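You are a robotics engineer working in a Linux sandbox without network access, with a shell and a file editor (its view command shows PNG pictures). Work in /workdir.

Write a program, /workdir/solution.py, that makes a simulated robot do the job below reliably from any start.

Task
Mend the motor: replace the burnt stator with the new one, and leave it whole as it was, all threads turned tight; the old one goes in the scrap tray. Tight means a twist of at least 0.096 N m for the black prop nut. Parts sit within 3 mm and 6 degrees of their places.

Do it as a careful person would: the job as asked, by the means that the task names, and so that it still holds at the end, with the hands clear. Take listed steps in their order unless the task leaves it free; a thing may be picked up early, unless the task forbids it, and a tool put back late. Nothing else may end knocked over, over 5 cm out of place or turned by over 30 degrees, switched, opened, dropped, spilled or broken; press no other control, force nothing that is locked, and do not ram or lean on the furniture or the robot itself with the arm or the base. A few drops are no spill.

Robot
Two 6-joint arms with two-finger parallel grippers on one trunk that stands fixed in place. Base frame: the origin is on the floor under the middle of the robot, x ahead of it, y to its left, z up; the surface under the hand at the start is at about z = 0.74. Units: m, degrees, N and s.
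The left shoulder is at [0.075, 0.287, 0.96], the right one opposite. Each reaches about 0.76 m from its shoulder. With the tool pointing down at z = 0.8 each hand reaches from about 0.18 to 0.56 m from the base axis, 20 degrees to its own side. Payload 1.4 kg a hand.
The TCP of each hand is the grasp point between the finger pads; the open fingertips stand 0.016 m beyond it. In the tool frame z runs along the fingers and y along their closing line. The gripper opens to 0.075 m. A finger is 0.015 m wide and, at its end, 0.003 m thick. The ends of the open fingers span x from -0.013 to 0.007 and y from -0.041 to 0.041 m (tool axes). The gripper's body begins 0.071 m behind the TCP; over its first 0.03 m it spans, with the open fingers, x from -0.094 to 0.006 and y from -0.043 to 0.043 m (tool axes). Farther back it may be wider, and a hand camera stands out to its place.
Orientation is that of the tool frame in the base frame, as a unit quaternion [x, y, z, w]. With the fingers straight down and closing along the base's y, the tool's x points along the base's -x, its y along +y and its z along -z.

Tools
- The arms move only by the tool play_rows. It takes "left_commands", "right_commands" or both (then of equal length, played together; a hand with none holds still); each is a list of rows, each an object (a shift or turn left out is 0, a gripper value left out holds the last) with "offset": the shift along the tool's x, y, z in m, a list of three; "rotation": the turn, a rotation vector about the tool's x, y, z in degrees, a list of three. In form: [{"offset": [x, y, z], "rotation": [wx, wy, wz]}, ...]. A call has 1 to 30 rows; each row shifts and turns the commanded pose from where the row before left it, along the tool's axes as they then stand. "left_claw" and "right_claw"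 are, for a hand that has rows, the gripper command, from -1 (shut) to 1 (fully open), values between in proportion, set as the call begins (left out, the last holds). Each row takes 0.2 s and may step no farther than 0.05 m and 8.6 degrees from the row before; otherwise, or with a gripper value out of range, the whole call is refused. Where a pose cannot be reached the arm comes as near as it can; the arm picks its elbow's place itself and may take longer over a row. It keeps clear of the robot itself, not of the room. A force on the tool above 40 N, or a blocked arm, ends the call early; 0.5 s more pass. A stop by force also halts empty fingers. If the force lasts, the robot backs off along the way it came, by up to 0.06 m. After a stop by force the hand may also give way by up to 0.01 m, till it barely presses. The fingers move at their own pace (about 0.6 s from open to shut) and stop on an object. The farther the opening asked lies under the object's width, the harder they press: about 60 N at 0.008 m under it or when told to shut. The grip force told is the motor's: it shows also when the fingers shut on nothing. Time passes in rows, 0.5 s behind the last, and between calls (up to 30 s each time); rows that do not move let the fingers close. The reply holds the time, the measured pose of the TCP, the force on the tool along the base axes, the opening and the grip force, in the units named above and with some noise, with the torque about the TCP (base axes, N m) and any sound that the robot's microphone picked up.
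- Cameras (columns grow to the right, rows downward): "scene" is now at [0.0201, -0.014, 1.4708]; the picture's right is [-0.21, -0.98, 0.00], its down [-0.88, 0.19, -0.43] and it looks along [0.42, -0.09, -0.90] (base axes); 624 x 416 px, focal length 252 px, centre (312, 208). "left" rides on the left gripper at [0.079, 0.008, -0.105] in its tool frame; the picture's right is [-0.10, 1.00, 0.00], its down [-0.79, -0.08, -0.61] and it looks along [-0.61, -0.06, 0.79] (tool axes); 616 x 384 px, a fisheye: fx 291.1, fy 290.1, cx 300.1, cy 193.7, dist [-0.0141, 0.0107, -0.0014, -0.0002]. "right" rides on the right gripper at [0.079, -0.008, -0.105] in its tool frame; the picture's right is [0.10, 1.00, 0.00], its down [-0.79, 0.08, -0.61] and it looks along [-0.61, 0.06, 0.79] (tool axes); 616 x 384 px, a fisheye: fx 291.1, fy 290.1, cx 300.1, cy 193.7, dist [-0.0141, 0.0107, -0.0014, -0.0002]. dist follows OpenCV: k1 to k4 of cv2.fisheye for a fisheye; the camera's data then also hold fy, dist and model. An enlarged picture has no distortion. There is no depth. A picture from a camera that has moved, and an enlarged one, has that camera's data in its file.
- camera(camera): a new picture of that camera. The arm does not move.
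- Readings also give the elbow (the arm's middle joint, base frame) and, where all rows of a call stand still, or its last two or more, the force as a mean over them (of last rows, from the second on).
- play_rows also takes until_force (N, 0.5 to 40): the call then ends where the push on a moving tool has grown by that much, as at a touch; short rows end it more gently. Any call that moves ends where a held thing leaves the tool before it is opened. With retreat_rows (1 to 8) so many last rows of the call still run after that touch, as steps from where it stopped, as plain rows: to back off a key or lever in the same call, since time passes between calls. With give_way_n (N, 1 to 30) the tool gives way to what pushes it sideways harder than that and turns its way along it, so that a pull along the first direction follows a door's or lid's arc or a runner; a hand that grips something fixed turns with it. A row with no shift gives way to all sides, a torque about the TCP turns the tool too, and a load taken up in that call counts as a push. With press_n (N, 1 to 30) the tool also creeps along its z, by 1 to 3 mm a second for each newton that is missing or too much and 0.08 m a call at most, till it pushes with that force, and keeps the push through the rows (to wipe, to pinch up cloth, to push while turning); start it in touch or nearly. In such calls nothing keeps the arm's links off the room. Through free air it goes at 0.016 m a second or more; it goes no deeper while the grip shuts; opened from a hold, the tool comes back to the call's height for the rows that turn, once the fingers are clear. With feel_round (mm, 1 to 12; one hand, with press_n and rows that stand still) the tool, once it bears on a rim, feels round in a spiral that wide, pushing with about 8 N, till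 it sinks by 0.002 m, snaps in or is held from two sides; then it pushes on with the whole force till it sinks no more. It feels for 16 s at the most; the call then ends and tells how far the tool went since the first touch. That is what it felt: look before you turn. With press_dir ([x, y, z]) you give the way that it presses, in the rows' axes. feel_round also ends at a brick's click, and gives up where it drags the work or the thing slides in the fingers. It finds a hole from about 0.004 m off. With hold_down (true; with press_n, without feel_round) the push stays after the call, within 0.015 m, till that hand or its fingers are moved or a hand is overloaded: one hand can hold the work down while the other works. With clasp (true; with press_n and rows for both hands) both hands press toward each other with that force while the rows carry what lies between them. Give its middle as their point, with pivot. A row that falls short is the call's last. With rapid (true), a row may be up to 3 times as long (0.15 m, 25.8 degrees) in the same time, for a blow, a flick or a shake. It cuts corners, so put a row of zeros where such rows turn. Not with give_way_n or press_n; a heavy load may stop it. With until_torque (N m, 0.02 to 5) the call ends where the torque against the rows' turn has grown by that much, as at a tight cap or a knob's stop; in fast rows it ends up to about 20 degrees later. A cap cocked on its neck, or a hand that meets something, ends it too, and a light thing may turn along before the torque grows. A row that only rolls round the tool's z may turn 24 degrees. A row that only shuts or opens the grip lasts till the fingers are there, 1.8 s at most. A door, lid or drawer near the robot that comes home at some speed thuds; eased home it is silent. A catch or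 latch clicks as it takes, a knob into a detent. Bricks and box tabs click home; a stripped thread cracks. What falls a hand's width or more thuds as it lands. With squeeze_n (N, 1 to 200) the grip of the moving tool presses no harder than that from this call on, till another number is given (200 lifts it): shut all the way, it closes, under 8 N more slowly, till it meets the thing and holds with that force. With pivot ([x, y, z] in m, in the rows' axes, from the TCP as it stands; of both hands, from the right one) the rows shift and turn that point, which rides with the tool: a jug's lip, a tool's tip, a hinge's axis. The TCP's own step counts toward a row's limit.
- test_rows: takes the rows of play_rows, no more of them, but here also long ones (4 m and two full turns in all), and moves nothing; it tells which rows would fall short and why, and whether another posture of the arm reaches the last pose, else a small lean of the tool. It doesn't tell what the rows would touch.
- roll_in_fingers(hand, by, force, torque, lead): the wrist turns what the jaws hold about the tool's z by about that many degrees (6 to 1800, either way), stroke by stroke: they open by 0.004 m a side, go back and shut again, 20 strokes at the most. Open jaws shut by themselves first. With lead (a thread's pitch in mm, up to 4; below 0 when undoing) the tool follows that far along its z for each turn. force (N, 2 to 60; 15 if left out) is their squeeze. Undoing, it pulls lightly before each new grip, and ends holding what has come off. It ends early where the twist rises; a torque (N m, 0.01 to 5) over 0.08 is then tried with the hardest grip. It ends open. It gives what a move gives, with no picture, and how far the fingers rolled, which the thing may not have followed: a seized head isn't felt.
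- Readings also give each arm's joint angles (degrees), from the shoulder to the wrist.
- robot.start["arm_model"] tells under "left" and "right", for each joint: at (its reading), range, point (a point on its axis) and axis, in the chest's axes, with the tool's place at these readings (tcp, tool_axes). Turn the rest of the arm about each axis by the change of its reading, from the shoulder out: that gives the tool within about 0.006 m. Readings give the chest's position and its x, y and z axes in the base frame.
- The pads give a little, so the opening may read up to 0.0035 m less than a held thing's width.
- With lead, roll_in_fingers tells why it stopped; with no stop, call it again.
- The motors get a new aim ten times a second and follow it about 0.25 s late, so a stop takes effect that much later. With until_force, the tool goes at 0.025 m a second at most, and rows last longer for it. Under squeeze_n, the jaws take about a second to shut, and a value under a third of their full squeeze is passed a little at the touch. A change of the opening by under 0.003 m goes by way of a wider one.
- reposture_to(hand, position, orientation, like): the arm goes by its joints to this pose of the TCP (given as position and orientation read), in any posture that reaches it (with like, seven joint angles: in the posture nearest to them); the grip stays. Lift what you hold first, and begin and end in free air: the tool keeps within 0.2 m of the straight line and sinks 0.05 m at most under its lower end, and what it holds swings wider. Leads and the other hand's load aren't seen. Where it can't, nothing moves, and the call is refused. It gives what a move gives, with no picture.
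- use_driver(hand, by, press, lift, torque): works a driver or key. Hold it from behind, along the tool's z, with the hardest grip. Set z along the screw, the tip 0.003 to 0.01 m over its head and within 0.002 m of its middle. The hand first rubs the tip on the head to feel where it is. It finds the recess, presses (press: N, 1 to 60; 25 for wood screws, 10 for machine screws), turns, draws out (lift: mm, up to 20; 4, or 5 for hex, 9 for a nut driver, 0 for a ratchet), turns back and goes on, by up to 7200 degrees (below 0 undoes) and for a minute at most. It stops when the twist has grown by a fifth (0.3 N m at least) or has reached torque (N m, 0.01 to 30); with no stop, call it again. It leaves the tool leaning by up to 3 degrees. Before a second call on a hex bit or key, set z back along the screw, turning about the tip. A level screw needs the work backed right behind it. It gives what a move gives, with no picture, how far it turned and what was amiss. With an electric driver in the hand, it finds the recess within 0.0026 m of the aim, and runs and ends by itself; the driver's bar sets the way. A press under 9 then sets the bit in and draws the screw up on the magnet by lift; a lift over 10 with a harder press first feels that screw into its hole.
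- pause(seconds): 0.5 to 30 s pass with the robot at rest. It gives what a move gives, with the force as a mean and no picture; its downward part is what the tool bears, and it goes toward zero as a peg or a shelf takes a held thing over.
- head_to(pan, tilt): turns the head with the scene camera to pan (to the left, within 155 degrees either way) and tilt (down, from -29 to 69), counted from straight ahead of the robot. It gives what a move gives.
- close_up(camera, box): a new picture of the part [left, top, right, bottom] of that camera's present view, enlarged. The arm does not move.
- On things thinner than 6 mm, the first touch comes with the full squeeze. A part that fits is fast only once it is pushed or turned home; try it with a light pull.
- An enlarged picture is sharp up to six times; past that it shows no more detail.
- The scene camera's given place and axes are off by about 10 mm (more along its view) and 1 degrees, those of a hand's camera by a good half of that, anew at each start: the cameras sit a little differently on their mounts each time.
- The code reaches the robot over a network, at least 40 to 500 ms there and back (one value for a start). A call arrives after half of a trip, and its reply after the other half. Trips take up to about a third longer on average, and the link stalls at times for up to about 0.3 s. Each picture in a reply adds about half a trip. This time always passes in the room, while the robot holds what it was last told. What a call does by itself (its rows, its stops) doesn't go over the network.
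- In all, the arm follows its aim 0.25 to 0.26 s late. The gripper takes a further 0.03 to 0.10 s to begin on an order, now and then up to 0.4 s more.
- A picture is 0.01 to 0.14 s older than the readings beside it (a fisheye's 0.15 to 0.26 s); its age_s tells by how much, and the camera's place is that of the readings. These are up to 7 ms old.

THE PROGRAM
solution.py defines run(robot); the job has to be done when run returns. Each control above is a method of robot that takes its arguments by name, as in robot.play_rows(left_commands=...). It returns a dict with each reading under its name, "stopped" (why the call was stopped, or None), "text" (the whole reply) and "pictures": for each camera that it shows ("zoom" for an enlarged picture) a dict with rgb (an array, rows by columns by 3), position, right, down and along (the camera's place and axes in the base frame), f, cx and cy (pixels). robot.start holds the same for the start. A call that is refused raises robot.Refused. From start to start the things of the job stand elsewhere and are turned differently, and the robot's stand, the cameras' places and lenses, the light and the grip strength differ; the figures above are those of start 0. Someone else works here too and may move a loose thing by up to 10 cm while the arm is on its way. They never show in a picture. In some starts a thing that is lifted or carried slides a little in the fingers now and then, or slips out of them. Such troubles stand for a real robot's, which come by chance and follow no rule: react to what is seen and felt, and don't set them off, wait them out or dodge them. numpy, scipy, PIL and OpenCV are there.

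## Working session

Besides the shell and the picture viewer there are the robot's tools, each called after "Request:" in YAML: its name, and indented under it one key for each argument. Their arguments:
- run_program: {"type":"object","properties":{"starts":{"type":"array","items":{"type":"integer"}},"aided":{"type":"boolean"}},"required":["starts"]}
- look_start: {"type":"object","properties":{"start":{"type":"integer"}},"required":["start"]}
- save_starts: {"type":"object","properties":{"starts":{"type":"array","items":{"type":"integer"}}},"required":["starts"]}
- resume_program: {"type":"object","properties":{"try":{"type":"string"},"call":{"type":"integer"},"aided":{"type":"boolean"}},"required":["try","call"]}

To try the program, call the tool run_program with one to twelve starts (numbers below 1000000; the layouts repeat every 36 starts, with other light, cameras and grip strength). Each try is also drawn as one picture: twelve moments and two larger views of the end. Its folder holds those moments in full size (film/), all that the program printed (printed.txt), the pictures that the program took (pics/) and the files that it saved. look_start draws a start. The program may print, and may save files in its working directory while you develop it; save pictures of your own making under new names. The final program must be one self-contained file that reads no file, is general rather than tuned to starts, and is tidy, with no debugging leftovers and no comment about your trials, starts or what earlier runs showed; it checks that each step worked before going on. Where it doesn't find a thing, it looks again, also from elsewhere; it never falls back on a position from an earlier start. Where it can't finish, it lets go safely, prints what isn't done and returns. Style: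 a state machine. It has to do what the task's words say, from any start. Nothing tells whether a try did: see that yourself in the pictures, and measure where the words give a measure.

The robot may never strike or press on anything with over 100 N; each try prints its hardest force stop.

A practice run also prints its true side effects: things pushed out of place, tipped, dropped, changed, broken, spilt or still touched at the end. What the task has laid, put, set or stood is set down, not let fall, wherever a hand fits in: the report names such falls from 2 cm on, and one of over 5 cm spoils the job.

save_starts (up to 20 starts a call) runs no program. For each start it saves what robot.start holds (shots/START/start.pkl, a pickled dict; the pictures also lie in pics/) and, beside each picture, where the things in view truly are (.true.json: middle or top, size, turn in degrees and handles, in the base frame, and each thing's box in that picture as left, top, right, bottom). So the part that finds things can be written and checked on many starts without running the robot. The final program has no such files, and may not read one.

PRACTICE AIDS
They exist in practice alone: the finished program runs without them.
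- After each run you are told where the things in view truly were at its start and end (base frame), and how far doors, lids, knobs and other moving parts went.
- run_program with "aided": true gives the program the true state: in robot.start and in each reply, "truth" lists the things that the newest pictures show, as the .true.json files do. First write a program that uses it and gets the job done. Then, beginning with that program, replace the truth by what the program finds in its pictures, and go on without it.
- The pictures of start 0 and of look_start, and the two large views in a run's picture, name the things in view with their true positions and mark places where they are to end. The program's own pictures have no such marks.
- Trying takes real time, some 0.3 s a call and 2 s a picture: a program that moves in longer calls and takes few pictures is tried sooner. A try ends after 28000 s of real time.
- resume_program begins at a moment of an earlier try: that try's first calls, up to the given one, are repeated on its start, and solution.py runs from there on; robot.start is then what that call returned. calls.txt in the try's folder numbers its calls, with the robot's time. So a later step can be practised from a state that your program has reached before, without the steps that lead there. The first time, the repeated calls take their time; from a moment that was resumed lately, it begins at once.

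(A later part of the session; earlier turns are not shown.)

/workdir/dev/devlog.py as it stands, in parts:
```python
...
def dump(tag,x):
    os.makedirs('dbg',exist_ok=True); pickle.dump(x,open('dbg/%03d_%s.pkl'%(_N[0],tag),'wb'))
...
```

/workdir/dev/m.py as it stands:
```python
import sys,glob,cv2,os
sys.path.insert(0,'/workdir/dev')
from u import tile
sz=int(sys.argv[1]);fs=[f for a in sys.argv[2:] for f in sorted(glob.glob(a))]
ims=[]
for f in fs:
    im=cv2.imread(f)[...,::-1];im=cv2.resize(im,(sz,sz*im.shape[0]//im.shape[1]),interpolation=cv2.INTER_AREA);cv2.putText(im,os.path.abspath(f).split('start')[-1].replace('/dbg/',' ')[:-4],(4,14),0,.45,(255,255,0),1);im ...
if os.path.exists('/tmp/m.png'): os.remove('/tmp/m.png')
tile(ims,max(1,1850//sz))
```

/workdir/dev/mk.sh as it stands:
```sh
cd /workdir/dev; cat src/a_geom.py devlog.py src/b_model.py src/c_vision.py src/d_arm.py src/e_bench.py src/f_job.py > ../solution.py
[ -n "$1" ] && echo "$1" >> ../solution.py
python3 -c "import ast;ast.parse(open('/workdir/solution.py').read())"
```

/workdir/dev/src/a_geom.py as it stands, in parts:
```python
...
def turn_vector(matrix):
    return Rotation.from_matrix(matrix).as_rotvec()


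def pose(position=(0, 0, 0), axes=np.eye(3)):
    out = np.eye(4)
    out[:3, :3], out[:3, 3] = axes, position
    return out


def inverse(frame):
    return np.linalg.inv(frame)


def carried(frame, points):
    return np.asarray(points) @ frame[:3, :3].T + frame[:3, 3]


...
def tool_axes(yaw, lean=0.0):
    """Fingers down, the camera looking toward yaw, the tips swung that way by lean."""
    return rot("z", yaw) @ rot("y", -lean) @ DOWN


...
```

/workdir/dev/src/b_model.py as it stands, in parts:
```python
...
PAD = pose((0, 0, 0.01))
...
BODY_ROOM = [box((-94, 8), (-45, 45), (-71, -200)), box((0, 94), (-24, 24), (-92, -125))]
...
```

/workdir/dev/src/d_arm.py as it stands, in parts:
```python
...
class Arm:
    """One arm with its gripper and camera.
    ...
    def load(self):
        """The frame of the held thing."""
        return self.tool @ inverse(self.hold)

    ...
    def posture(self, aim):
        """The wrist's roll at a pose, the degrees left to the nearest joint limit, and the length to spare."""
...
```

```bash
cd /workdir/dev; awk '/^\[14[5-9]\]|^ \.14[5-9]/,/^\[157\]/' ../runs/028_start52/log.txt | cut -c1-230 | head -50; echo ....; awk '/^\[460\] MOVE/,/^\[510\]/' ../runs/028_start52/log.txt | cut -c1-200 | grep -v "^ \.4[89]"
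```

```text
[145]       TRUTH black prop nut [0.41, -0.145] [0.841, 0.854] yaw -66.0 tilt 0
 .145 r 19  t 304.5 p [ 416.7 -137.2  851.3] lag [ 0.4 -0.1  0.3] [-0.2 -0.2 -0.7] F [1.36, 1.43, 2.3] Tz -0.04 w 22.6 56.4 
 .146 r 3  t 305.9 p [ 416.6 -137.1  851.5] lag [ 0.3 -0.  -1.5] [-0.2 -0.2 -0.7] F [1.4, 1.3, 0.84] Tz -0.03 w 22.6 55.8 
[147]       TRUTH black prop nut [0.41, -0.145] [0.841, 0.854] yaw -66.0 tilt 0
 .147 r 3  t 307.2 p [ 416.6 -137.4  851.8] lag [ 0.3 -0.3 -2.4] [-0.2 -0.2 -0.7] F [1.04, 0.46, -0.59] Tz 0.0 w 22.6 56.2 
 .148 r 3  t 308.6 p [ 416.6 -137.7  852.6] lag [ 0.4 -0.6 -2.8] [-0.1 -0.1 -0.6] F [-0.48, 0.02, -0.6] Tz -0.02 w 22.6 56.0 
[149]       TRUTH black prop nut [0.41, -0.145] [0.843, 0.855] yaw -66.0 tilt 0
 .149 r 3  t 310.0 p [ 416.5 -137.4  853.1] lag [ 0.3 -0.3 -3.5] [-0.1 -0.1 -0.6] F [0.85, 0.85, -0.98] Tz -0.03 w 22.6 56.1 
[150]       TRUTH black prop nut [0.41, -0.145] [0.844, 0.856] yaw -66.0 tilt 0
 .150 r 3  t 311.4 p [ 416.1 -137.4  854.6] lag [-0.  -0.3 -3.2] [-0.1 -0.1 -0.5] F [0.51, 0.7, -1.19] Tz -0.01 w 22.6 56.1 
[151]       TRUTH black prop nut [0.409, -0.145] [0.867, 0.88] yaw -66.0 tilt 0
 .151 r 7 {'squeeze_n': 200, 'right_claw': -1.0} t 313.6 p [ 415.8 -137.5  877.8] lag [-0.3 -0.3 -3.2] [-0.1  0.1 -0.5] F [0.18, -0.23, -0.84] Tz -0.04 w 22.6 55.6 
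[152] recognise prop nut q0.90 c0.99 [ 415.7 -137.6  868. ] d [3.  2.2 0. ] yaw 30.6 tilt 0.2
[152] SLID
[152] recognise prop nut q0.91 c1.00 [ 415.8 -137.6  868.1] d [3.1 2.2 0.2] yaw 30.5 tilt 0.7
[152] hold [0.2 0.1 9.8] [59.9 -0.6 -0.3]
[152] STATE set_aside prop nut cpu 11
[152] MOVE prop nut right cost 0.34 lean 1 yaws [90, 75] goal [0.3625 0.0025 0.74  ] 15
[152] STATE lay_down prop nut cpu 12
[153]       TRUTH black prop nut [0.359, 0.022] [0.74, 0.752] yaw 55.0 tilt 180
 .153 r 14  t 318.4 p [361.1   3.3 821.9] lag [-1.5  0.6  2.1] [0.1 0.4 0.8] F [-0.25, 0.08, 0.81] Tz 0.01 w 0.0 43.0 heard: thud
[153] TROUBLE the prop nut is no longer in the fingers
[153] STATE recover prop nut cpu 12
 .154 r 1 {'right_claw': -0.573} t 319.6 p [361.    3.2 820.5] lag [-1.6  0.5  0.7] [0.  0.2 0.8] F [0.34, 0.56, 0.6] Tz 0.03 w 16.1 0.0 
[154] STATE survey prop nut cpu 12
 .155 r 22  t 324.8 p [ 224.1 -399.4 1009.4] lag [ 0.2 -0.9  0.3] [-0.4  0.  -0.4] F [-0.94, 0.42, -0.79] Tz 0.02 w 16.1 0.0 
[156] mat shares {'motor': 0.04, 'scrap': 0.0, 'spinn': 0.27, 'new s': 0.32, 'prop ': 1.0}
[156] likely prop nut [0.36   0.0225] 0 0.75
[156] recognise prop nut q0.94 c0.76 [362.6  22.8 740.2] d [2.6 0.3 0.2] yaw 0.1 tilt 0.1
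[156] likely prop nut [0.2775 0.1025] 0 0.35
[156] recognise prop nut q0.49 c1.00 [268.2  84.6 736.3] d [ -9.3 -17.9  -3.7] yaw 0.0 tilt 0.1
[156] likely prop nut [0.3275 0.06  ] 0 0.32
[156] recognise prop nut q0.74 c0.71 [320.9  51.5 737.7] d [-6.6 -8.5 -2.3] yaw 0.0 tilt 0.1
[156] STATE choose prop nut cpu 13
[156] MOVE collar right cost 0.43 lean -0 yaws [28, 75] goal [ 0.3025 -0.05    0.74  ] 75
[156] STATE pick_up collar cpu 13
 .157 r 20 {'right_claw': -0.107} t 331.5 p [ 412.1 -138.3  866.6] lag [-1.4  1.2  2.6] [ 0.4  0.1 -0.5] F [-0.69, 0.0, 0.76] Tz 0.0 w 34.0 0.0 
[158] sight q0.95 moved [-1.5  1.   0.7] turn 0.4 twist 3.1
[158] recognise collar q0.91 c0.97 [ 413.6 -139.5  825.9] d [ 0.  -0.  -0.1] yaw 28.5 tilt 0.0
 .159 r 5  t 334.2 p [ 412.2 -139.4  847.5] lag [-1.3  0.1  0.6] [ 0.   0.2 -0.3] F [-0.22, -0.2, 0.71] Tz -0.01 w 34.0 0.0 
 .160 r 4  t 335.7 p [ 413.  -139.   837.7] lag [-0.5  0.5  1.8] [ 0.1  0.  -0.3] F [0.05, 0.04, 0.52] Tz -0.01 w 34.0 0.1 
[161] sight q0.97 moved [-0.1 -0.5  0. ] turn 0.2 twist 3.2
[161] recognise collar q0.98 c0.95 [ 413.6 -139.6  825.6] d [ 0.1 -0.  -0.3] yaw 27.9 tilt 0.0
 .162 r 3  t 337.8 p [ 414.  -140.3  834.4] lag [-0.1 -0.2  1.7] [0.  0.1 0.2] F [-0.28, 0.14, 0.73] Tz 0.0 w 34.0 0.1 
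[163]       TRUTH orange collar [0.41, -0.145] [0.826, 0.835] yaw -151.0 tilt 0
 .163 r 2 {'squeeze_n': 200, 'right_claw': -1.0} t 339.1 p [ 413.7 -140.2  834.1] lag [-0.4 -0.1  1.4] [0.  0.1 0.2] F [0.51, -0.16, 1.71] Tz -0.02 w 17.7 56.0 
 .164 r 3  t 340.5 p [ 413.6 -140.   834.5] lag [-0.5 -0.  -0.2] [0.  0.1 0.2] F [-0.1, 0.53, 1.68] Tz 0.0 w 17.7 55.5 
 .165 r 3  t 342.0 p [ 413.5 -139.9  834.7] lag [-0.5  0.1 -1.2] [0.  0.1 0.3] F [-0.35, 0.04, -0.33] Tz 0.01 w 17.7 56.1 
[166]       TRUTH orange collar [0.41, -0.145] [0.826, 0.835] yaw -151.0 tilt 0
 .166 r 3  t 343.4 p [ 413.8 -139.9  835.2] lag [-0.2  0.1 -1.9] [0.  0.1 0.3] F [-0.59, -0.11, -0.81] Tz 0.01 w 17.7 56.1 
....
[460] MOVE prop nut right cost 0.07 lean -0 yaws [61, 73] goal [ 0.4135 -0.1395  0.835 ] 28
[460] STATE pick_up prop nut cpu 34
 .461 r 26 {'right_claw': 0.032} t 820.6 p [360.9  22.5 782.1] lag [-1.8 -0.3  1.6] [ 0.1  0.3 -0.5] F [-0.97, -0.64, 0.37] Tz -0.01 w 38.7 0.0 
[462] recognise prop nut q0.90 c1.00 [362.7  30.6 737.7] d [-0.   7.8 -2.3] yaw 15.8 tilt 0.9
 .463 r 5  t 822.9 p [361.1  29.7 762.1] lag [-1.5 -0.8  0.9] [-0.1  0.4  0.1] F [-1.84, -2.45, 0.63] Tz -0.02 w 38.7 0.0 
 .464 r 6  t 824.9 p [361.9  30.1 750.1] lag [-0.7 -0.5  2.3] [ 0.1  0.3 -0. ] F [-0.27, -0.01, 0.7] Tz -0.01 w 38.7 0.1 
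 .465 r 3  t 826.3 p [361.5  30.3 747.5] lag [-1.1 -0.4  1.7] [ 0.1  0.3 -0. ] F [-0.33, -0.76, 0.46] Tz 0.0 w 38.7 0.1 
 .466 r 3  t 827.7 p [361.5  30.4 746.5] lag [-1.1 -0.3  2.7] [ 0.1  0.3 -0. ] F [-0.21, -0.12, 3.59] Tz -0.01 w 38.7 0.0 
 .467 r 3  t 829.1 p [361.3  30.5 746.1] lag [-1.2 -0.2  4.3] [ 0.1  0.3 -0. ] F [-0.3, -0.37, 6.67] Tz 0.02 w 38.7 0.0 
 .468 r 3  t 830.5 p [361.5  30.4 746.8] lag [-1.  -0.3  0.7] [ 0.1  0.3 -0. ] F [-0.23, -0.51, 3.6] Tz -0.03 w 38.7 0.0 
[468] floor 3.0
 .469 r 3  t 831.8 p [361.5  30.4 747.6] lag [-1.  -0.3 -1.5] [ 0.1  0.3 -0. ] F [-0.37, -0.49, 0.27] Tz -0.01 w 38.7 0.1 
[470] recognise prop nut q0.75 c1.00 [360.   30.4 740.7] d [-2.7 -0.2 -0. ] yaw 15.3 tilt 0.1
 .471 r 3  t 833.9 p [360.8  30.9 748.1] lag [-0.2  0.1 -2.6] [0.  0.  0.5] F [2.41, 2.17, 0.75] Tz -0.01 w 38.7 0.1 
 .472 r 3  t 835.3 p [360.5  30.1 748. ] lag [-0.  -0.4 -3.6] [0.  0.  0.4] F [2.21, 2.39, -0.63] Tz -0.01 w 38.7 0.0 
 .473 r 3  t 836.8 p [359.8  30.8 749.3] lag [-0.4  0.2 -3.3] [0.  0.  0.5] F [1.39, 1.3, -0.84] Tz 0.01 w 38.7 0.1 
 .474 r 2 {'squeeze_n': 200, 'right_claw': -1.0} t 838.1 p [359.9  30.3 749.6] lag [-0.3 -0.2 -3. ] [-0.   0.1  0.4] F [0.07, -0.21, -0.23] Tz 0.01 w 22.6 55.9 
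[475]       TRUTH black prop nut [0.359, 0.022] [0.764, 0.776] yaw 55.0 tilt 180
 .475 r 6  t 840.1 p [359.8  29.7 773.9] lag [-0.5 -0.8 -3.7] [-0.   0.1  0.4] F [-0.02, -0.25, -0.78] Tz 0.01 w 22.6 56.1 
[476] recognise prop nut q0.76 c1.00 [360.2  30.3 764.9] d [ 0.2  0.5 -0.1] yaw 15.5 tilt 0.2
[476] hold [-0.5 -0.4  9.1] [45.2  0.2 -0. ]
[476] STATE put_on prop nut cpu 35
[477]       TRUTH black prop nut [0.408, -0.147] [0.874, 0.886] yaw 67.0 tilt 179
 .477 r 16  t 844.8 p [ 412.2 -142.5  880.7] lag [-1.2 -2.3  1.7] [-0.3 -0.1 -0.5] F [-0.21, 0.03, 0.71] Tz -0.01 w 22.6 55.7 
[478] sight q0.91 moved [-1.7 -1.   0.4] turn 0.6 twist 3.1
[479]       TRUTH black prop nut [0.409, -0.146] [0.868, 0.881] yaw 67.0 tilt 180
 .479 r 3  t 846.9 p [ 411.9 -142.2  875.5] lag [-1.5 -2.   2.5] [-0.5 -0.4 -0.4] F [-0.14, 0.07, 0.53] Tz 0.01 w 22.6 55.6 
[480]       TRUTH black prop nut [0.41, -0.145] [0.866, 0.879] yaw 67.0 tilt 180
[481] recognise prop nut q0.74 c0.98 [ 413.1 -140.6  864.8] d [-0.   0.1 -0.1] yaw 28.3 tilt 0.6
[481] hold [-0.5 -0.5  9.1] [45.1  0.3 -0.1]
[482] sight q0.91 moved [ 0.2 -0.7 -0.3] turn 0.0 twist 3.3
[483]       TRUTH black prop nut [0.411, -0.143] [0.862, 0.875] yaw 67.0 tilt 180
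[485]       TRUTH black prop nut [0.41, -0.143] [0.861, 0.874] yaw 67.0 tilt 180
[487]       TRUTH black prop nut [0.41, -0.143] [0.86, 0.872] yaw 67.0 tilt 180
[488]       TRUTH black prop nut [0.41, -0.143] [0.859, 0.872] yaw 67.0 tilt 180
[490]       TRUTH black prop nut [0.411, -0.143] [0.858, 0.87] yaw 67.0 tilt 180
[491]       TRUTH black prop nut [0.41, -0.143] [0.856, 0.868] yaw 67.0 tilt 180
[494]       TRUTH black prop nut [0.41, -0.144] [0.854, 0.867] yaw 67.0 tilt 180
[495]       TRUTH black prop nut [0.41, -0.144] [0.844, 0.856] yaw 67.0 tilt 180
[496]       TRUTH black prop nut [0.41, -0.144] [0.842, 0.855] yaw 67.0 tilt 180
[497]       TRUTH black prop nut [0.41, -0.144] [0.841, 0.853] yaw 67.0 tilt 180
[498]       TRUTH black prop nut [0.41, -0.144] [0.839, 0.851] yaw 67.0 tilt 180
[499]       TRUTH black prop nut [0.41, -0.144] [0.838, 0.85] yaw 67.0 tilt 180
[500]       TRUTH black prop nut [0.41, -0.144] [0.836, 0.848] yaw 67.0 tilt 180
 .500 r 3  t 874.2 p [ 413.2 -141.6  842.4] lag [-1.3 -2.5  1.4] [-0.6 -0.  -0. ] F [-0.64, -0.59, 0.72] Tz -0.02 w 22.6 55.9 
[500] seat -7.7
[501]       TRUTH black prop nut [0.41, -0.144] [0.835, 0.847] yaw 67.0 tilt 180
 .501 r 1 {'right_claw': 0.029} t 875.4 p [ 413.9 -140.6  842. ] lag [-0.7 -1.5  1. ] [-0.6 -0.3 -0. ] F [-0.12, 0.21, 0.49] Tz 0.01 w 38.7 0.0 
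 .502 r 6  t 877.4 p [ 414.7 -139.7  865.1] lag [ 0.1 -0.7 -2.9] [-0.5 -0.2 -0. ] F [-0.13, 0.28, -0.52] Tz 0.02 w 38.7 0.0 
[503] sight q0.84 moved [ 0.2  0.2 -0.8] turn 0.2 twist 3.3
[503] recognise prop nut q0.90 c0.96 [ 413.3 -139.6  831.9] d [-0.3 -0.  -9.1] yaw 28.6 tilt 0.0
[503] standoff -3.1 yaw 0.1
[504] sight q0.92 moved [0.5 0.2 0.5] turn 0.1 twist 3.3
[504] recognise propeller q0.94 c0.99 [ 413.8 -139.5  814.1] d [ 0.3 -0.  -0.7] yaw 28.6 tilt 0.1
[504] standoff prop yaw 0.1
[504] STATE survey prop nut cpu 40
 .505 r 17  t 886.7 p [ 222.6 -402.6 1007.5] lag [ 0.5 -1.8 -0.9] [-0.5  0.1  0.4] F [-0.12, -0.59, -0.39] Tz 0.0 w 38.7 0.1 
[506] mat shares {'motor': 0.04, 'scrap': 0.05, 'spinn': 0.27, 'burnt': 0.0}
[506] STATE choose prop nut cpu 40
[506] MOVE prop nut right cost 0.14 lean -0 yaws [29, 29] goal [ 0.4135 -0.1395  0.8319] 29
[506] STATE tighten prop nut cpu 41
 .507 r 19 {'right_claw': 0.032} t 892.5 p [ 411.4 -138.8  874.3] lag [-2.1  0.7  1.9] [ 0.3  0.2 -0.5] F [-0.34, 0.11, 0.22] Tz 0.01 w 38.7 0.0 
[508] sight q0.93 moved [0.2 2.9 1.3] turn 0.5 twist 3.2
[508] recognise prop nut q0.93 c1.00 [ 413.5 -139.5  831.6] d [-0.   0.1 -0.3] yaw 29.1 tilt 0.0
 .509 r 5  t 895.1 p [ 410.7 -138.3  857. ] lag [-2.8  1.3  1.9] [ 0.4  0.3 -0.5] F [-0.2, 0.05, 0.35] Tz -0.06 w 38.7 0.1 
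 .510 r 3  t 896.5 p [ 412.  -139.3  855.8] lag [-3.2  1.   0.7] [ 0.3  0.3 -0.3] F [-2.15, -0.85, -0.18] Tz -0.03 w 38.7 0.1 
 .511 r 4  t 898.2 p [ 412.5 -138.2  842.7] lag [-1.   1.3  1.7] [ 0.4  0.1 -0.3] F [-0.55, 0.0, 0.68] Tz -0.04 w 38.7 0.1 
[512] sight q0.93 moved [-0.3 -0.6  0.3] turn 0.1 twist 3.2
[512] recognise prop nut q0.87 c1.00 [ 413.5 -139.4  831.4] d [-0.   0.1 -0.2] yaw 29.4 tilt 0.0
 .513 r 3  t 900.4 p [ 412.7 -139.6  839.8] lag [-1.8  1.2  1.6] [ 0.3  0.2 -0.3] F [-0.13, -0.18, 0.7] Tz -0.01 w 38.7 0.1 
 .514 r 6 {'rapid': True, 'right_claw': 0.032} t 902.4 p [ 411.6 -140.6  837.5] lag [-1.9 -1.  -2.4] [-0.2  0.5  0.8] F [2.1, 1.05, 0.14] Tz 0.01 w 38.7 0.0 
[515] sight q0.89 moved [ 1.5  0.  -0.6] turn 0.3 twist 3.2
[515] recognise prop nut q0.90 c1.00 [ 413.5 -139.6  830.9] d [-0.  -0.  -0.4] yaw 29.8 tilt 0.0
 .516 r 6 {'rapid': True, 'right_claw': 0.032} t 905.4 p [ 413.7 -138.5  839.8] lag [0.1 1.  0.4] [ 0.3 -0.1 -0.4] F [-0.69, -0.32, 0.4] Tz -0.03 w 38.7 0.2 
[517] sight q0.92 moved [-1.2 -0.8 -0.1] turn 0.2 twist 3.2
[517] recognise prop nut q0.81 c0.99 [ 413.5 -139.5  831. ] d [-0.   0.1  0. ] yaw 29.7 tilt 0.0
[518]       TRUTH black prop nut [0.41, -0.144] [0.835, 0.847] yaw 72.0 tilt 180
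 .518 r 6 {'rapid': True, 'right_claw': 0.032} t 908.0 p [ 412.1 -140.7  837.5] lag [-1.3 -1.1 -1.9] [-0.2  0.9 -0.5] F [1.75, 0.96, -0.08] Tz -0.01 w 38.7 0.0 
[519] sight q0.90 moved [-1.1 -2.4 -1.6] turn 1.0 twist 3.3
[519] recognise prop nut q0.95 c1.00 [ 413.4 -139.6  831.1] d [-0.2 -0.   0.1] yaw 29.6 tilt 0.0
 .520 r 3  t 910.1 p [ 412.1 -141.3  837.4] lag [-1.3 -1.6 -2.1] [-0.6  0.5 -0. ] F [1.64, 0.75, -0.34] Tz 0.02 w 38.7 0.1 
 .521 r 3  t 911.6 p [ 414.4 -139.4  839.5] lag [-0.  -0.8 -2. ] [-0.4  0.1 -0. ] F [-0.25, -0.27, -0.97] Tz 0.0 w 38.7 0.0 
[522]       TRUTH black prop nut [0.41, -0.144] [0.836, 0.848] yaw 71.0 tilt 180
 .522 r 2 {'squeeze_n': 30, 'right_claw': -1.0} t 913.4 p [ 413.8 -140.   840.1] lag [-0.6 -1.5 -1.4] [-0.3  0.2 -0.2] F [0.88, 0.35, -0.51] Tz -0.01 w 22.9 27.2 
[523]       TRUTH motor bell [0.41, -0.144] [0.794, 0.816] yaw -153.0 tilt 0
[523]       TRUTH long propeller [0.41, -0.145] [0.816, 0.826] yaw -76.0 tilt 0
[523]       TRUTH orange collar [0.41, -0.144] [0.826, 0.835] yaw -168.0 tilt 0
[523]       TRUTH black prop nut [0.41, -0.144] [0.835, 0.847] yaw -48.0 tilt 180
 .523 r 19  t 918.0 p [ 410.5 -142.4  837.2] lag [-0.7  0.4  0.3] [0.1 0.3 1. ] F [2.01, -0.18, 4.52] Tz 0.05 w 22.9 26.6 
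[524]       TRUTH black prop nut [0.41, -0.144] [0.835, 0.847] yaw -42.0 tilt 180
 .524 r 11 {'rapid': True, 'right_claw': 0.032} t 922.0 p [ 412.2 -139.9  839.5] lag [-2.1 -1.3 -1.7] [-0.4  0.3 -0.7] F [2.01, 0.84, -0.57] Tz -0.01 w 38.9 0.1 
[525]       TRUTH black prop nut [0.41, -0.144] [0.836, 0.848] yaw -42.0 tilt 180
 .525 r 2 {'squeeze_n': 30, 'right_claw': -1.0} t 923.9 p [ 413.8 -138.7  840.6] lag [-0.6 -0.2 -0.6] [-0.2  0.2 -0.5] F [-0.35, -0.13, 0.25] Tz 0.01 w 22.9 26.2 
[526]       TRUTH long propeller [0.41, -0.145] [0.816, 0.826] yaw -89.0 tilt 0
[526]       TRUTH orange collar [0.41, -0.144] [0.826, 0.835] yaw 175.0 tilt 0
[526]       TRUTH black prop nut [0.41, -0.144] [0.835, 0.847] yaw -160.0 tilt 180
 .526 r 19  t 928.5 p [ 411.1 -143.3  838. ] lag [-0.1 -0.4  0.6] [0.2 0.1 1. ] F [2.53, 0.39, 4.13] Tz 0.04 w 22.9 26.4 
[527]       TRUTH black prop nut [0.41, -0.144] [0.835, 0.847] yaw -157.0 tilt 180
 .527 r 11 {'rapid': True, 'right_claw': 0.032} t 931.8 p [ 412.9 -139.9  838.8] lag [-1.4 -1.4 -2. ] [-0.3  0.4 -0.8] F [2.12, 0.96, -0.23] Tz -0.03 w 38.9 0.1 
[528]       TRUTH stator [0.41, -0.144] [0.786, 0.802] yaw 88.0 tilt 0
[528]       TRUTH black prop nut [0.41, -0.144] [0.836, 0.849] yaw -157.0 tilt 178
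 .528 r 2 {'squeeze_n': 30, 'right_claw': -1.0} t 933.6 p [ 413.5 -138.5  840.1] lag [-0.8  0.  -0.7] [-0.2  0.3 -0.6] F [-0.11, 0.14, -0.17] Tz 0.01 w 22.9 27.1 
[529]       TRUTH motor bell [0.41, -0.144] [0.794, 0.816] yaw -154.0 tilt 0
[529]       TRUTH long propeller [0.41, -0.145] [0.815, 0.827] yaw -98.0 tilt 1
[529]       TRUTH orange collar [0.41, -0.144] [0.826, 0.835] yaw 157.0 tilt 1
[529]       TRUTH black prop nut [0.41, -0.144] [0.835, 0.847] yaw 84.0 tilt 179
 .529 r 19  t 938.2 p [ 411.2 -143.   837. ] lag [ 0.  -0.2  0. ] [0.1 0.1 0.8] F [2.15, 0.48, 2.66] Tz 0.04 w 22.9 27.7 
[530]       TRUTH motor bell [0.41, -0.144] [0.794, 0.816] yaw -155.0 tilt 0
[530]       TRUTH long propeller [0.41, -0.145] [0.816, 0.826] yaw -98.0 tilt 0
[530]       TRUTH orange collar [0.41, -0.144] [0.826, 0.835] yaw 157.0 tilt 0
[530]       TRUTH black prop nut [0.41, -0.144] [0.835, 0.847] yaw 84.0 tilt 180
 .530 r 11 {'rapid': True, 'right_claw': 0.032} t 941.4 p [ 412.1 -140.2  838.6] lag [-2.2 -1.6 -1.9] [-0.5  0.2 -0.7] F [1.23, 0.98, -0.65] Tz -0.04 w 39.0 0.0 
 .531 r 3  t 942.8 p [ 413.5 -140.   839. ] lag [-2.3 -2.  -1.5] [-0.3  0.1 -0.6] F [-0.67, -0.37, -0.85] Tz 0.01 w 39.0 0.0 
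[532]       TRUTH long propeller [0.41, -0.145] [0.815, 0.827] yaw -98.0 tilt 1
[532]       TRUTH orange collar [0.41, -0.144] [0.826, 0.835] yaw 157.0 tilt 1
[532]       TRUTH black prop nut [0.41, -0.144] [0.835, 0.847] yaw 82.0 tilt 179
 .532 r 2 {'squeeze_n': 30, 'right_claw': -1.0} t 944.7 p [ 414.  -139.6  840.6] lag [-1.7 -1.7  0.1] [-0.2  0.2 -0.8] F [-0.67, 0.01, 0.21] Tz 0.01 w 22.9 26.6 
[533]       TRUTH motor bell [0.41, -0.144] [0.794, 0.816] yaw -157.0 tilt 0
[533]       TRUTH long propeller [0.41, -0.145] [0.815, 0.826] yaw -128.0 tilt 1
[533]       TRUTH orange collar [0.41, -0.144] [0.826, 0.835] yaw 118.0 tilt 1
[533]       TRUTH black prop nut [0.41, -0.144] [0.835, 0.847] yaw -37.0 tilt 179
 .533 r 19  t 949.3 p [ 410.8 -142.6  838.6] lag [-0.4  0.3  1.1] [0.3 0.2 0.9] F [2.26, 0.1, 6.22] Tz 0.03 w 22.9 26.1 
[534]       TRUTH long propeller [0.41, -0.145] [0.816, 0.826] yaw -128.0 tilt 0
[534]       TRUTH orange collar [0.41, -0.144] [0.826, 0.835] yaw 118.0 tilt 0
[534]       TRUTH black prop nut [0.41, -0.144] [0.835, 0.847] yaw -37.0 tilt 180
 .534 r 11 {'rapid': True, 'right_claw': 0.032} t 953.6 p [ 413.3 -138.4  838.4] lag [-2.3 -0.5 -1.8] [-0.3  0.6 -0.5] F [2.05, 0.91, -0.45] Tz -0.04 w 38.9 0.1 
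[535]       TRUTH black prop nut [0.41, -0.144] [0.835, 0.848] yaw -37.0 tilt 179
 .535 r 2 {'squeeze_n': 30, 'right_claw': -1.0} t 955.6 p [ 413.7 -138.1  838.3] lag [-1.9 -0.2 -1.9] [-0.2  0.4 -0.5] F [1.55, 0.88, -0.17] Tz -0.04 w 22.9 26.9 
[536]       TRUTH motor bell [0.41, -0.144] [0.794, 0.816] yaw -158.0 tilt 0
[536]       TRUTH long propeller [0.41, -0.144] [0.815, 0.826] yaw -170.0 tilt 1
[536]       TRUTH orange collar [0.41, -0.144] [0.826, 0.835] yaw 68.0 tilt 1
[536]       TRUTH black prop nut [0.41, -0.144] [0.835, 0.847] yaw -155.0 tilt 179
 .536 r 19  t 960.2 p [ 411.  -142.8  835.4] lag [-0.2  0.1  0.2] [0.2 0.  1.1] F [2.37, 0.11, 4.37] Tz 0.01 w 22.9 26.6 
[537]       TRUTH long propeller [0.41, -0.144] [0.816, 0.826] yaw -170.0 tilt 0
[537]       TRUTH orange collar [0.41, -0.144] [0.826, 0.835] yaw 68.0 tilt 0
[537]       TRUTH black prop nut [0.41, -0.144] [0.835, 0.847] yaw -156.0 tilt 180
 .537 r 11 {'rapid': True, 'right_claw': 0.032} t 964.7 p [ 413.8 -138.8  838.1] lag [-1.9 -0.9 -1.7] [-0.3  0.3 -0.8] F [1.92, 1.2, -0.47] Tz -0.02 w 39.0 0.1 
 .538 r 2 {'squeeze_n': 30, 'right_claw': -1.0} t 966.7 p [ 414.3 -139.5  838.2] lag [-1.4 -1.6 -1.6] [-0.2  0.4 -0.3] F [1.46, 0.67, -0.06] Tz -0.03 w 22.9 27.9 
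[539]       TRUTH motor bell [0.41, -0.144] [0.794, 0.816] yaw -160.0 tilt 0
[539]       TRUTH long propeller [0.41, -0.144] [0.815, 0.827] yaw 168.0 tilt 0
[539]       TRUTH orange collar [0.41, -0.144] [0.826, 0.835] yaw 28.0 tilt 1
[539]       TRUTH black prop nut [0.41, -0.144] [0.835, 0.847] yaw 85.0 tilt 179
 .539 r 19  t 971.3 p [ 411.2 -142.8  835.8] lag [ 0.  -0.   0.8] [0.2 0.1 1.2] F [2.28, 0.27, 4.6] Tz 0.04 w 22.9 27.3 
[540]       TRUTH orange collar [0.41, -0.144] [0.826, 0.835] yaw 28.0 tilt 0
[540]       TRUTH black prop nut [0.41, -0.144] [0.835, 0.847] yaw 85.0 tilt 180
 .540 r 5 {'rapid': True, 'right_claw': 0.032} t 974.6 p [ 411.4 -141.1  836.3] lag [-2.  -1.5 -1.3] [-0.8  0.5  0.7] F [0.93, -0.07, 0.11] Tz 0.05 w 38.9 0.0 
[541] sight q0.70 moved [2.7 1.8 1.5] turn 1.0 twist 3.4
[541] TROUBLE the motor stand doesn't show where it was
[541] STATE recover prop nut cpu 46
[541] STATE survey prop nut cpu 46
 .542 r 18  t 983.4 p [ 221.2 -402.3 1007.4] lag [ 0.  -0.6 -0.3] [-0.3  0.2 -0.4] F [-0.57, -0.02, -0.84] Tz 0.0 w 38.9 0.1 
[543] mat shares {'motor': 0.04, 'scrap': 0.05, 'spinn': 0.27, 'burnt': 0.0}
[543] likely motor stand [ 0.4125 -0.14  ] 30 0.9
[543] recognise motor stand q0.83 c0.83 [ 417.6 -140.5  733.4] d [ 5.1 -0.5 -6.6] yaw 28.8 tilt 1.0
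[543] likely motor stand [ 0.2575 -0.4675] 150 0.45
[543] recognise motor stand q0.14 c0.82 [ 252.1 -474.1  740.9] d [-5.4 -6.6  0.9] yaw 150.5 tilt 0.2
[543] likely motor stand [ 0.3575 -0.175 ] 40 0.4
[543] recognise motor stand q0.21 c0.40 [ 351.3 -181.   738.7] d [-6.2 -6.  -1.3] yaw 38.8 tilt 0.1
[543] STATE choose prop nut cpu 49
[543] MOVE prop nut right cost 0.35 lean 5 yaws [30, 30] goal [ 0.414  -0.1394  0.8291] 30
[543] STATE tighten prop nut cpu 49
 .544 r 19 {'right_claw': 0.032} t 991.1 p [ 413.4 -140.1  871.7] lag [-0.6 -0.6  1.5] [-0.2  0.2 -0.5] F [-0.02, 0.11, 0.55] Tz 0.0 w 38.9 0.0 
[545] sight q0.65 moved [0.5 2.1 1.3] turn 1.2 twist 3.4
[545] TROUBLE the motor stand doesn't show where it was
[545] STATE recover prop nut cpu 54
[545] STATE survey prop nut cpu 54
 .546 r 17  t 1000.5 p [ 222.3 -403.2 1007.2] lag [ 1.1 -1.5 -0.5] [-0.6  0.1 -0.5] F [-0.14, 0.08, -0.74] Tz -0.01 w 38.9 0.0 
[547] mat shares {'motor': 0.04, 'scrap': 0.05, 'spinn': 0.27, 'burnt': 0.0}
[547] likely motor stand [ 0.4125 -0.14  ] 30 0.89
[547] recognise motor stand q0.83 c0.83 [ 417.5 -140.6  733.2] d [ 5.  -0.6 -6.8] yaw 28.8 tilt 1.0
[547] likely motor stand [ 0.2575 -0.4675] 150 0.45
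[547] recognise motor stand q0.13 c0.83 [ 259.3 -477.8  744.2] d [  1.8 -10.3   4.2] yaw 151.2 tilt 0.1
[547] likely motor stand [ 0.3575 -0.175 ] 40 0.4
[547] recognise motor stand q0.19 c0.39 [ 350.  -182.2  738.3] d [-7.5 -7.2 -1.7] yaw 39.2 tilt 0.1
[547] STATE choose prop nut cpu 56
[547] MOVE prop nut right cost 0.35 lean 5 yaws [30, 30] goal [ 0.4139 -0.1395  0.8291] 30
[547] STATE tighten prop nut cpu 56
 .548 r 19 {'right_claw': 0.032} t 1008.1 p [ 413.1 -140.3  871.3] lag [-0.8 -0.7  1.1] [-0.   0.1 -0.6] F [-0.28, -0.41, 0.49] Tz -0.04 w 38.9 0.1 
[549] sight q0.65 moved [0.2 2.4 1.5] turn 1.1 twist 3.4
[549] TROUBLE the motor stand doesn't show where it was
[549] STATE recover prop nut cpu 61
[549] STATE survey prop nut cpu 61
 .550 r 17  t 1017.0 p [ 220.7 -402.9 1006.6] lag [-0.5 -1.2 -1.1] [-0.6  0.1 -0.5] F [-0.25, -0.3, -0.54] Tz 0.0 w 38.9 0.0 
[551] mat shares {'motor': 0.04, 'scrap': 0.05, 'spinn': 0.27, 'burnt': 0.0}
[551] likely motor stand [ 0.4125 -0.14  ] 30 0.9
[551] recognise motor stand q0.80 c0.83 [ 417.6 -140.6  733.1] d [ 5.1 -0.6 -6.9] yaw 28.8 tilt 1.1
[551] likely motor stand [ 0.2575 -0.4675] 150 0.45
[551] recognise motor stand q0.41 c0.89 [ 238.  -480.9  739.3] d [-19.5 -13.4  -0.7] yaw 137.3 tilt 0.9
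[551] likely motor stand [ 0.3575 -0.175 ] 40 0.4
[551] recognise motor stand q0.19 c0.45 [ 356.  -176.3  739.8] d [-1.5 -1.3 -0.2] yaw 38.9 tilt 0.0
[551] STATE choose prop nut cpu 63
[551] MOVE prop nut right cost 0.35 lean 5 yaws [30, 30] goal [ 0.414  -0.1395  0.8291] 30
[551] STATE tighten prop nut cpu 64
 .552 r 19 {'right_claw': 0.032} t 1025.0 p [ 412.7 -139.4  871.8] lag [-1.3  0.1  1.6] [-0.1  0.2 -0.5] F [-0.27, 0.33, 0.8] Tz -0.04 w 38.9 0.1 
[553] sight q0.64 moved [0.  2.9 1.5] turn 1.3 twist 3.4
[553] TROUBLE the motor stand doesn't show where it was
[553] STATE recover prop nut cpu 68
[553] STATE survey prop nut cpu 68
 .554 r 17  t 1033.6 p [ 221.9 -402.9 1006.7] lag [ 0.7 -1.2 -1. ] [-0.5  0.4 -0.5] F [-0.22, -0.31, -1.09] Tz -0.05 w 38.9 0.0 
[555] mat shares {'motor': 0.04, 'scrap': 0.05, 'spinn': 0.27, 'burnt': 0.0}
[555] likely motor stand [ 0.4125 -0.14  ] 30 0.9
[555] recognise motor stand q0.81 c0.83 [ 417.5 -140.4  733.7] d [ 5.  -0.4 -6.3] yaw 28.8 tilt 1.0
[555] likely motor stand [ 0.2575 -0.4675] 150 0.45
[555] recognise motor stand q0.16 c0.84 [ 260.2 -480.6  745. ] d [  2.7 -13.1   5. ] yaw 151.7 tilt 0.2
[555] likely motor stand [ 0.3575 -0.175 ] 40 0.4
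[555] recognise motor stand q0.22 c0.46 [ 356.2 -175.9  740.1] d [-1.3 -0.9  0.1] yaw 38.5 tilt 0.1
[555] STATE choose prop nut cpu 70
[555] MOVE prop nut right cost 0.35 lean 5 yaws [30, 30] goal [ 0.4141 -0.1394  0.8291] 30
[555] STATE tighten prop nut cpu 70
 .556 r 19 {'right_claw': 0.032} t 1040.9 p [ 413.1 -139.6  872.1] lag [-1.  -0.1  1.9] [-0.1  0.  -0.6] F [-0.32, 0.24, 0.68] Tz -0.02 w 38.9 0.1 
[557] sight q0.64 moved [-0.   2.7  1.4] turn 1.3 twist 3.4
[557] TROUBLE the motor stand doesn't show where it was
```

```bash
cd /workdir/dev; awk '/MOVE burnt/{f=1} f' ../runs/028_start39/log.txt | grep -E "MOVE|TROUBLE|out of reach" | cut -c1-420 | head -8; grep -B6 -m1 "out of reach" ../runs/028_start39/log.txt | cut -c1-200| head -6;  grep -B3 TROUBLE ../runs/028_start{69,49,36}/log.txt | grep -E "TRUTH|TROUBLE"| cut -c13-150; ls ../runs/028_start43/dbg/*nut* | sed -n 12,22p; python3 m.py 460 '../runs/028_start52/dbg/462*' '../runs/028_start52/dbg/470*'  '../runs/028_start52/dbg/476*' '../runs/028_start52/dbg/152*'
```

```text
[259] MOVE burnt stator right cost 4.74 lean 10 yaws [33, 90] goal [ 0.2325 -0.1825  0.74  ] 90
[290] MOVE burnt stator left cost 0.77 lean 25 yaws [-90, 0] goal [0.5657 0.0919 0.744 ] -180
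[295] MOVE burnt stator left cost 0.72 lean 20 yaws [-90, 0] goal [0.5657 0.0919 0.744 ] -180
 .296 l 25 {'left_claw': 0.328} t 597.9 p [ 232.7 -180.5  811.5] lag [ 0.7  4.5 26.8] [0.8 0.1 0.4] F [0.2, -0.7, 0.4] Tz 0.04 w 49.9 0.0 left hand out of reach, approached as far as the arm can: row 21 (row 21: the arm would meet the robot's body; short by 0.004 m and 0.0 degrees)
[297] TROUBLE the left arm stopped: the pose is out of reach
[299] MOVE burnt stator left cost 0.72 lean 20 yaws [-90, 0] goal [0.5657 0.0919 0.744 ] -180
 .302 l 4  t 614.1 p [ 228.1 -186.2  782.4] lag [4.2 3.1 6.9] [ 0.2 -0.2 -0.7] F [0.0, 0.4, 0.7] Tz -0.02 w 49.9 0.0 left hand out of reach, approached as far as the arm can: row 2 (row 2: the arm would meet the robot's body; short by 0.006 m and 0.0 degrees)
[303] TROUBLE the left arm stopped: the pose is out of reach
[293] fingers left 0.99 [ 4.3156  6.8476 -6.5304]
[294] sight q0.94 moved [ 9.1  9.  -3.5] turn 2.9 twist 0.0
[294] STATE choose burnt stator cpu 26
 .295 l 13  t 591.6 p [ 210.3  247.8 1005.8] lag [ 1.7 -1.2 -0.7] [-0.2 -0.4  0.5] F [0.75, -0.29, 0.91] Tz 0.03 w 75.0 0.1 
[295] MOVE burnt stator left cost 0.72 lean 20 yaws [-90, 0] goal [0.5657 0.0919 0.744 ] -180
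[295] STATE pick_up burnt stator cpu 27
start69/log.txt-[458]       TRUTH motor bell [0.395, -0.207] [0.74, 0.762] yaw -131.0 tilt 0
start69/log.txt:[458] TROUBLE the bell doesn't show where it was
start49/log.txt-[295]       TRUTH stator [0.39, 0.071] [0.74, 0.756] yaw -142.0 tilt 0
start49/log.txt:[295] TROUBLE the new stator doesn't show where it was
start36/log.txt-[203]       TRUTH long propeller [0.324, -0.083] [0.825, 0.838] yaw -22.0 tilt 1
start36/log.txt-[203]       TRUTH burnt stator [0.324, -0.082] [0.797, 0.813] yaw -108.0 tilt 1
start36/log.txt:[203] TROUBLE the propeller is no longer in the fingers
start36/log.txt-[320]       TRUTH burnt stator [0.238, -0.178] [0.74, 0.756] yaw -87.0 tilt 0
start36/log.txt:[321] TROUBLE the burnt stator is no longer in the fingers
start36/log.txt-[340]       TRUTH burnt stator [0.513, 0.13] [0.809, 0.827] yaw -44.0 tilt 3
start36/log.txt:[341] TROUBLE the scrap tray doesn't show where it was
start36/log.txt-[547]       TRUTH orange collar [0.321, 0.033] [0.74, 0.749] yaw -89.0 tilt 0
start36/log.txt:[548] TROUBLE the collar doesn't show where it was
../runs/028_start43/dbg/135_prop_nut.jpg
../runs/028_start43/dbg/137_prop_nut.jpg
../runs/028_start43/dbg/139_prop_nut.jpg
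../runs/028_start43/dbg/149_prop_nut.jpg
../runs/028_start43/dbg/152_prop_nut.jpg
../runs/028_start43/dbg/164_prop_nut.jpg
../runs/028_start43/dbg/480_prop_nut.jpg
../runs/028_start43/dbg/489_prop_nut.jpg
../runs/028_start43/dbg/493_prop_nut.jpg
../runs/028_start43/dbg/497_prop_nut.jpg
../runs/028_start43/dbg/516_prop_nut.jpg
```

View /tmp/m.png

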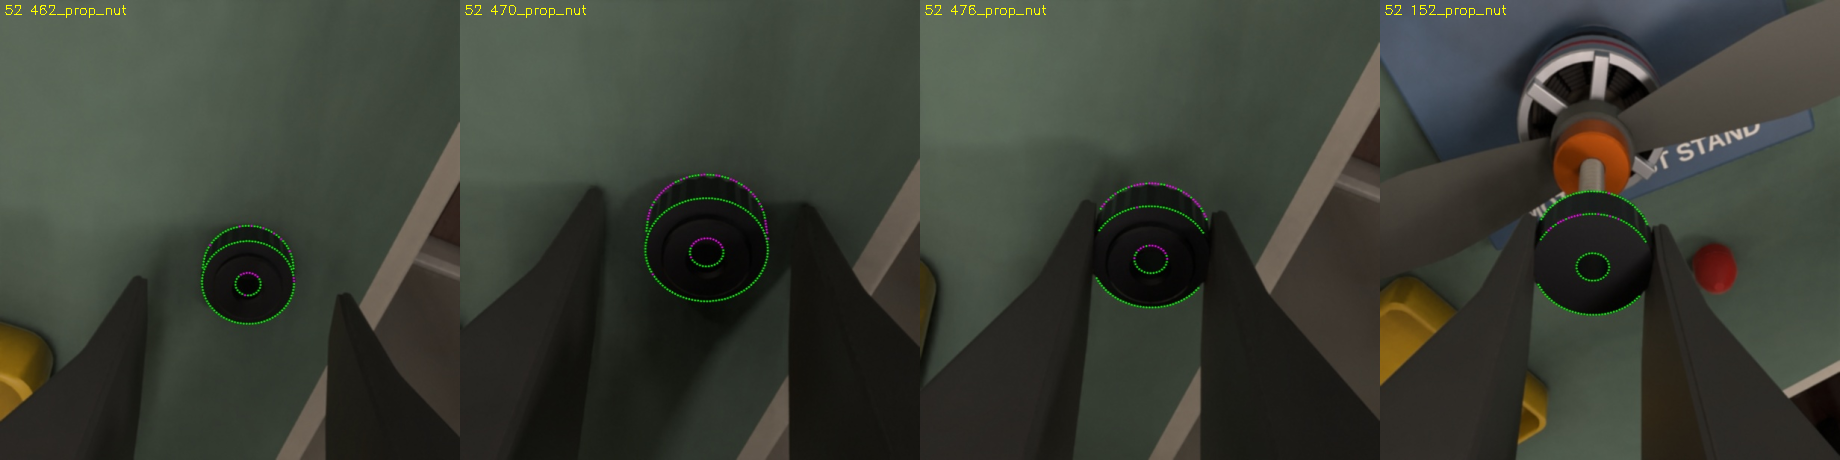

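```bash
cd /workdir/dev; cat > x3.py <<'E'
def run(robot):
    import re
    readings=dict(robot.start); out=[]
    for side,ys in (("left",(0.1,-0.05,-0.2)),("right",(0.1,-0.05,-0.15,-0.25,-0.35))):
        arm=Arm(robot,readings,side)
        for y in ys:
            sw=np.degrees(np.arctan2(y-arm.shoulder[1,3],0.25-0.06))
            for yaw in range(-180,181,30):
                if abs(yaw-sw)>100: continue
                for lean in (-40,-20,0,20,43):
                  for z in (0.752,):
                    t0=pose((0.40,y,z),tool_axes(yaw,lean))@inverse(PAD)
                    xs=[x for x in np.arange(0.40,0.15,-0.01) if arm.posture(pose((x-0.4,0,0))@t0)[1]>2 and arm.posture(pose((x-0.4,0,0))@t0)[2]>0.003]
                    if len(xs)<3: continue
                    aims=[pose((x-0.4,0,0))@t0 for x in xs]
                    aims=[pose((0.33,y*0.5,0.92),tool_axes(yaw/2,0))]+aims
                    rows=[];a=arm.read
                    for w in aims:
                        c=inverse(a)@w;a=w
                        rows.append({"offset":c[:3,3].tolist(),"rotation":np.degrees(turn_vector(c[:3,:3])).tolist()})
                    try: txt=robot.test_rows(**{side+"_commands":rows})["text"]
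                    except robot.Refused as e: txt="REF "+str(e)
                    out.append((side,y,yaw,lean,aims,txt))
    pickle.dump(out,open("tr.pkl","wb")); print(len(out))
E
sh mk.sh "$(cat x3.py)"
```

```text
(no output)
```

Request:
run_program:
  starts: [3]
  aided: true

```text
start 3: the program ran to its end; ended at 48 s after 238 calls; force stops 0; side effects: none; picture: runs/029_start3/film.png
truly, at the start (base frame, m): motor test stand middle [0.447, -0.038, 0.798], turned -147.0 degrees; stator middle [0.255, -0.132, 0.748], turned 35.0 degrees; motor bell middle [0.447, -0.038, 0.805], turned -147.0 degrees; long propeller middle [0.447, -0.038, 0.821], turned -57.0 degrees; orange collar middle [0.447, -0.038, 0.83], turned -147.0 degrees; black prop nut middle [0.447, -0.038, 0.841], turned -147.0 degrees; red spinner middle [0.447, -0.038, 0.858], turned -147.0 degrees; burnt stator middle [0.447, -0.038, 0.794], turned -147.0 degrees; scrap top [0.554, 0.09, 0.744], turned -135.0 degrees; motor leaflet middle [0.544, -0.24, 0.873], turned -143.0 degrees; scrap tray middle [0.554, 0.09, 0.752], turned -135.0 degrees
truly, at the end (base frame, m): motor test stand middle [0.447, -0.038, 0.798], turned -147.0 degrees; stator middle [0.255, -0.132, 0.748], turned 35.0 degrees; motor bell middle [0.447, -0.038, 0.805], turned -147.0 degrees; long propeller middle [0.447, -0.038, 0.821], turned -57.0 degrees; orange collar middle [0.447, -0.038, 0.83], turned -147.0 degrees; black prop nut middle [0.447, -0.038, 0.841], turned -147.0 degrees; red spinner middle [0.447, -0.038, 0.858], turned -147.0 degrees; burnt stator middle [0.447, -0.038, 0.794], turned -147.0 degrees; scrap top [0.554, 0.09, 0.744], turned -135.0 degrees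; motor leaflet middle [0.544, -0.24, 0.873], turned -143.0 degrees; scrap tray middle [0.554, 0.09, 0.752], turned -135.0 degrees
238
```

```bash
cd /workdir/dev; cat > /tmp/a.py <<'E'
from h import *
out=pickle.load(open('/workdir/runs/029_start3/tr.pkl','rb'))
import collections
print(collections.Counter(re.sub(r'[\d.]+','N',o[5])[:150] for o in out).most_common(4))
res=collections.defaultdict(list)
for side,y,yaw,lean,aims,txt in out:
    m=re.findall(r"row (\d+): the arm would meet the robot's body",txt)
    m=[int(k) for k in m if int(k)>1]
    k=min(m)-1 if m else len(aims)-1
    a=aims[k]; br=carried(a,np.vstack(BODY_ROOM))[:,0].min(); w=carried(a,(-0.044,0,-0.1663))
    if m or br<0.15: res[side,y].append('%d/%d:%s%.0f'%(yaw,lean,'' if m else '<',br*1000))
for k,v in res.items(): print(k,' '.join(v))
E
PYTHONPATH=. python3 /tmp/a.py
```

```text
Traceback (most recent call last):
  File "/tmp/a.py", line 1, in <module>
    from h import *
  File "/workdir/dev/h.py", line 2, in <module>
    import sys,os,re,glob,json,pickle,cv2,numpy as np
ModuleNotFoundError: No module named 'cv2'
```

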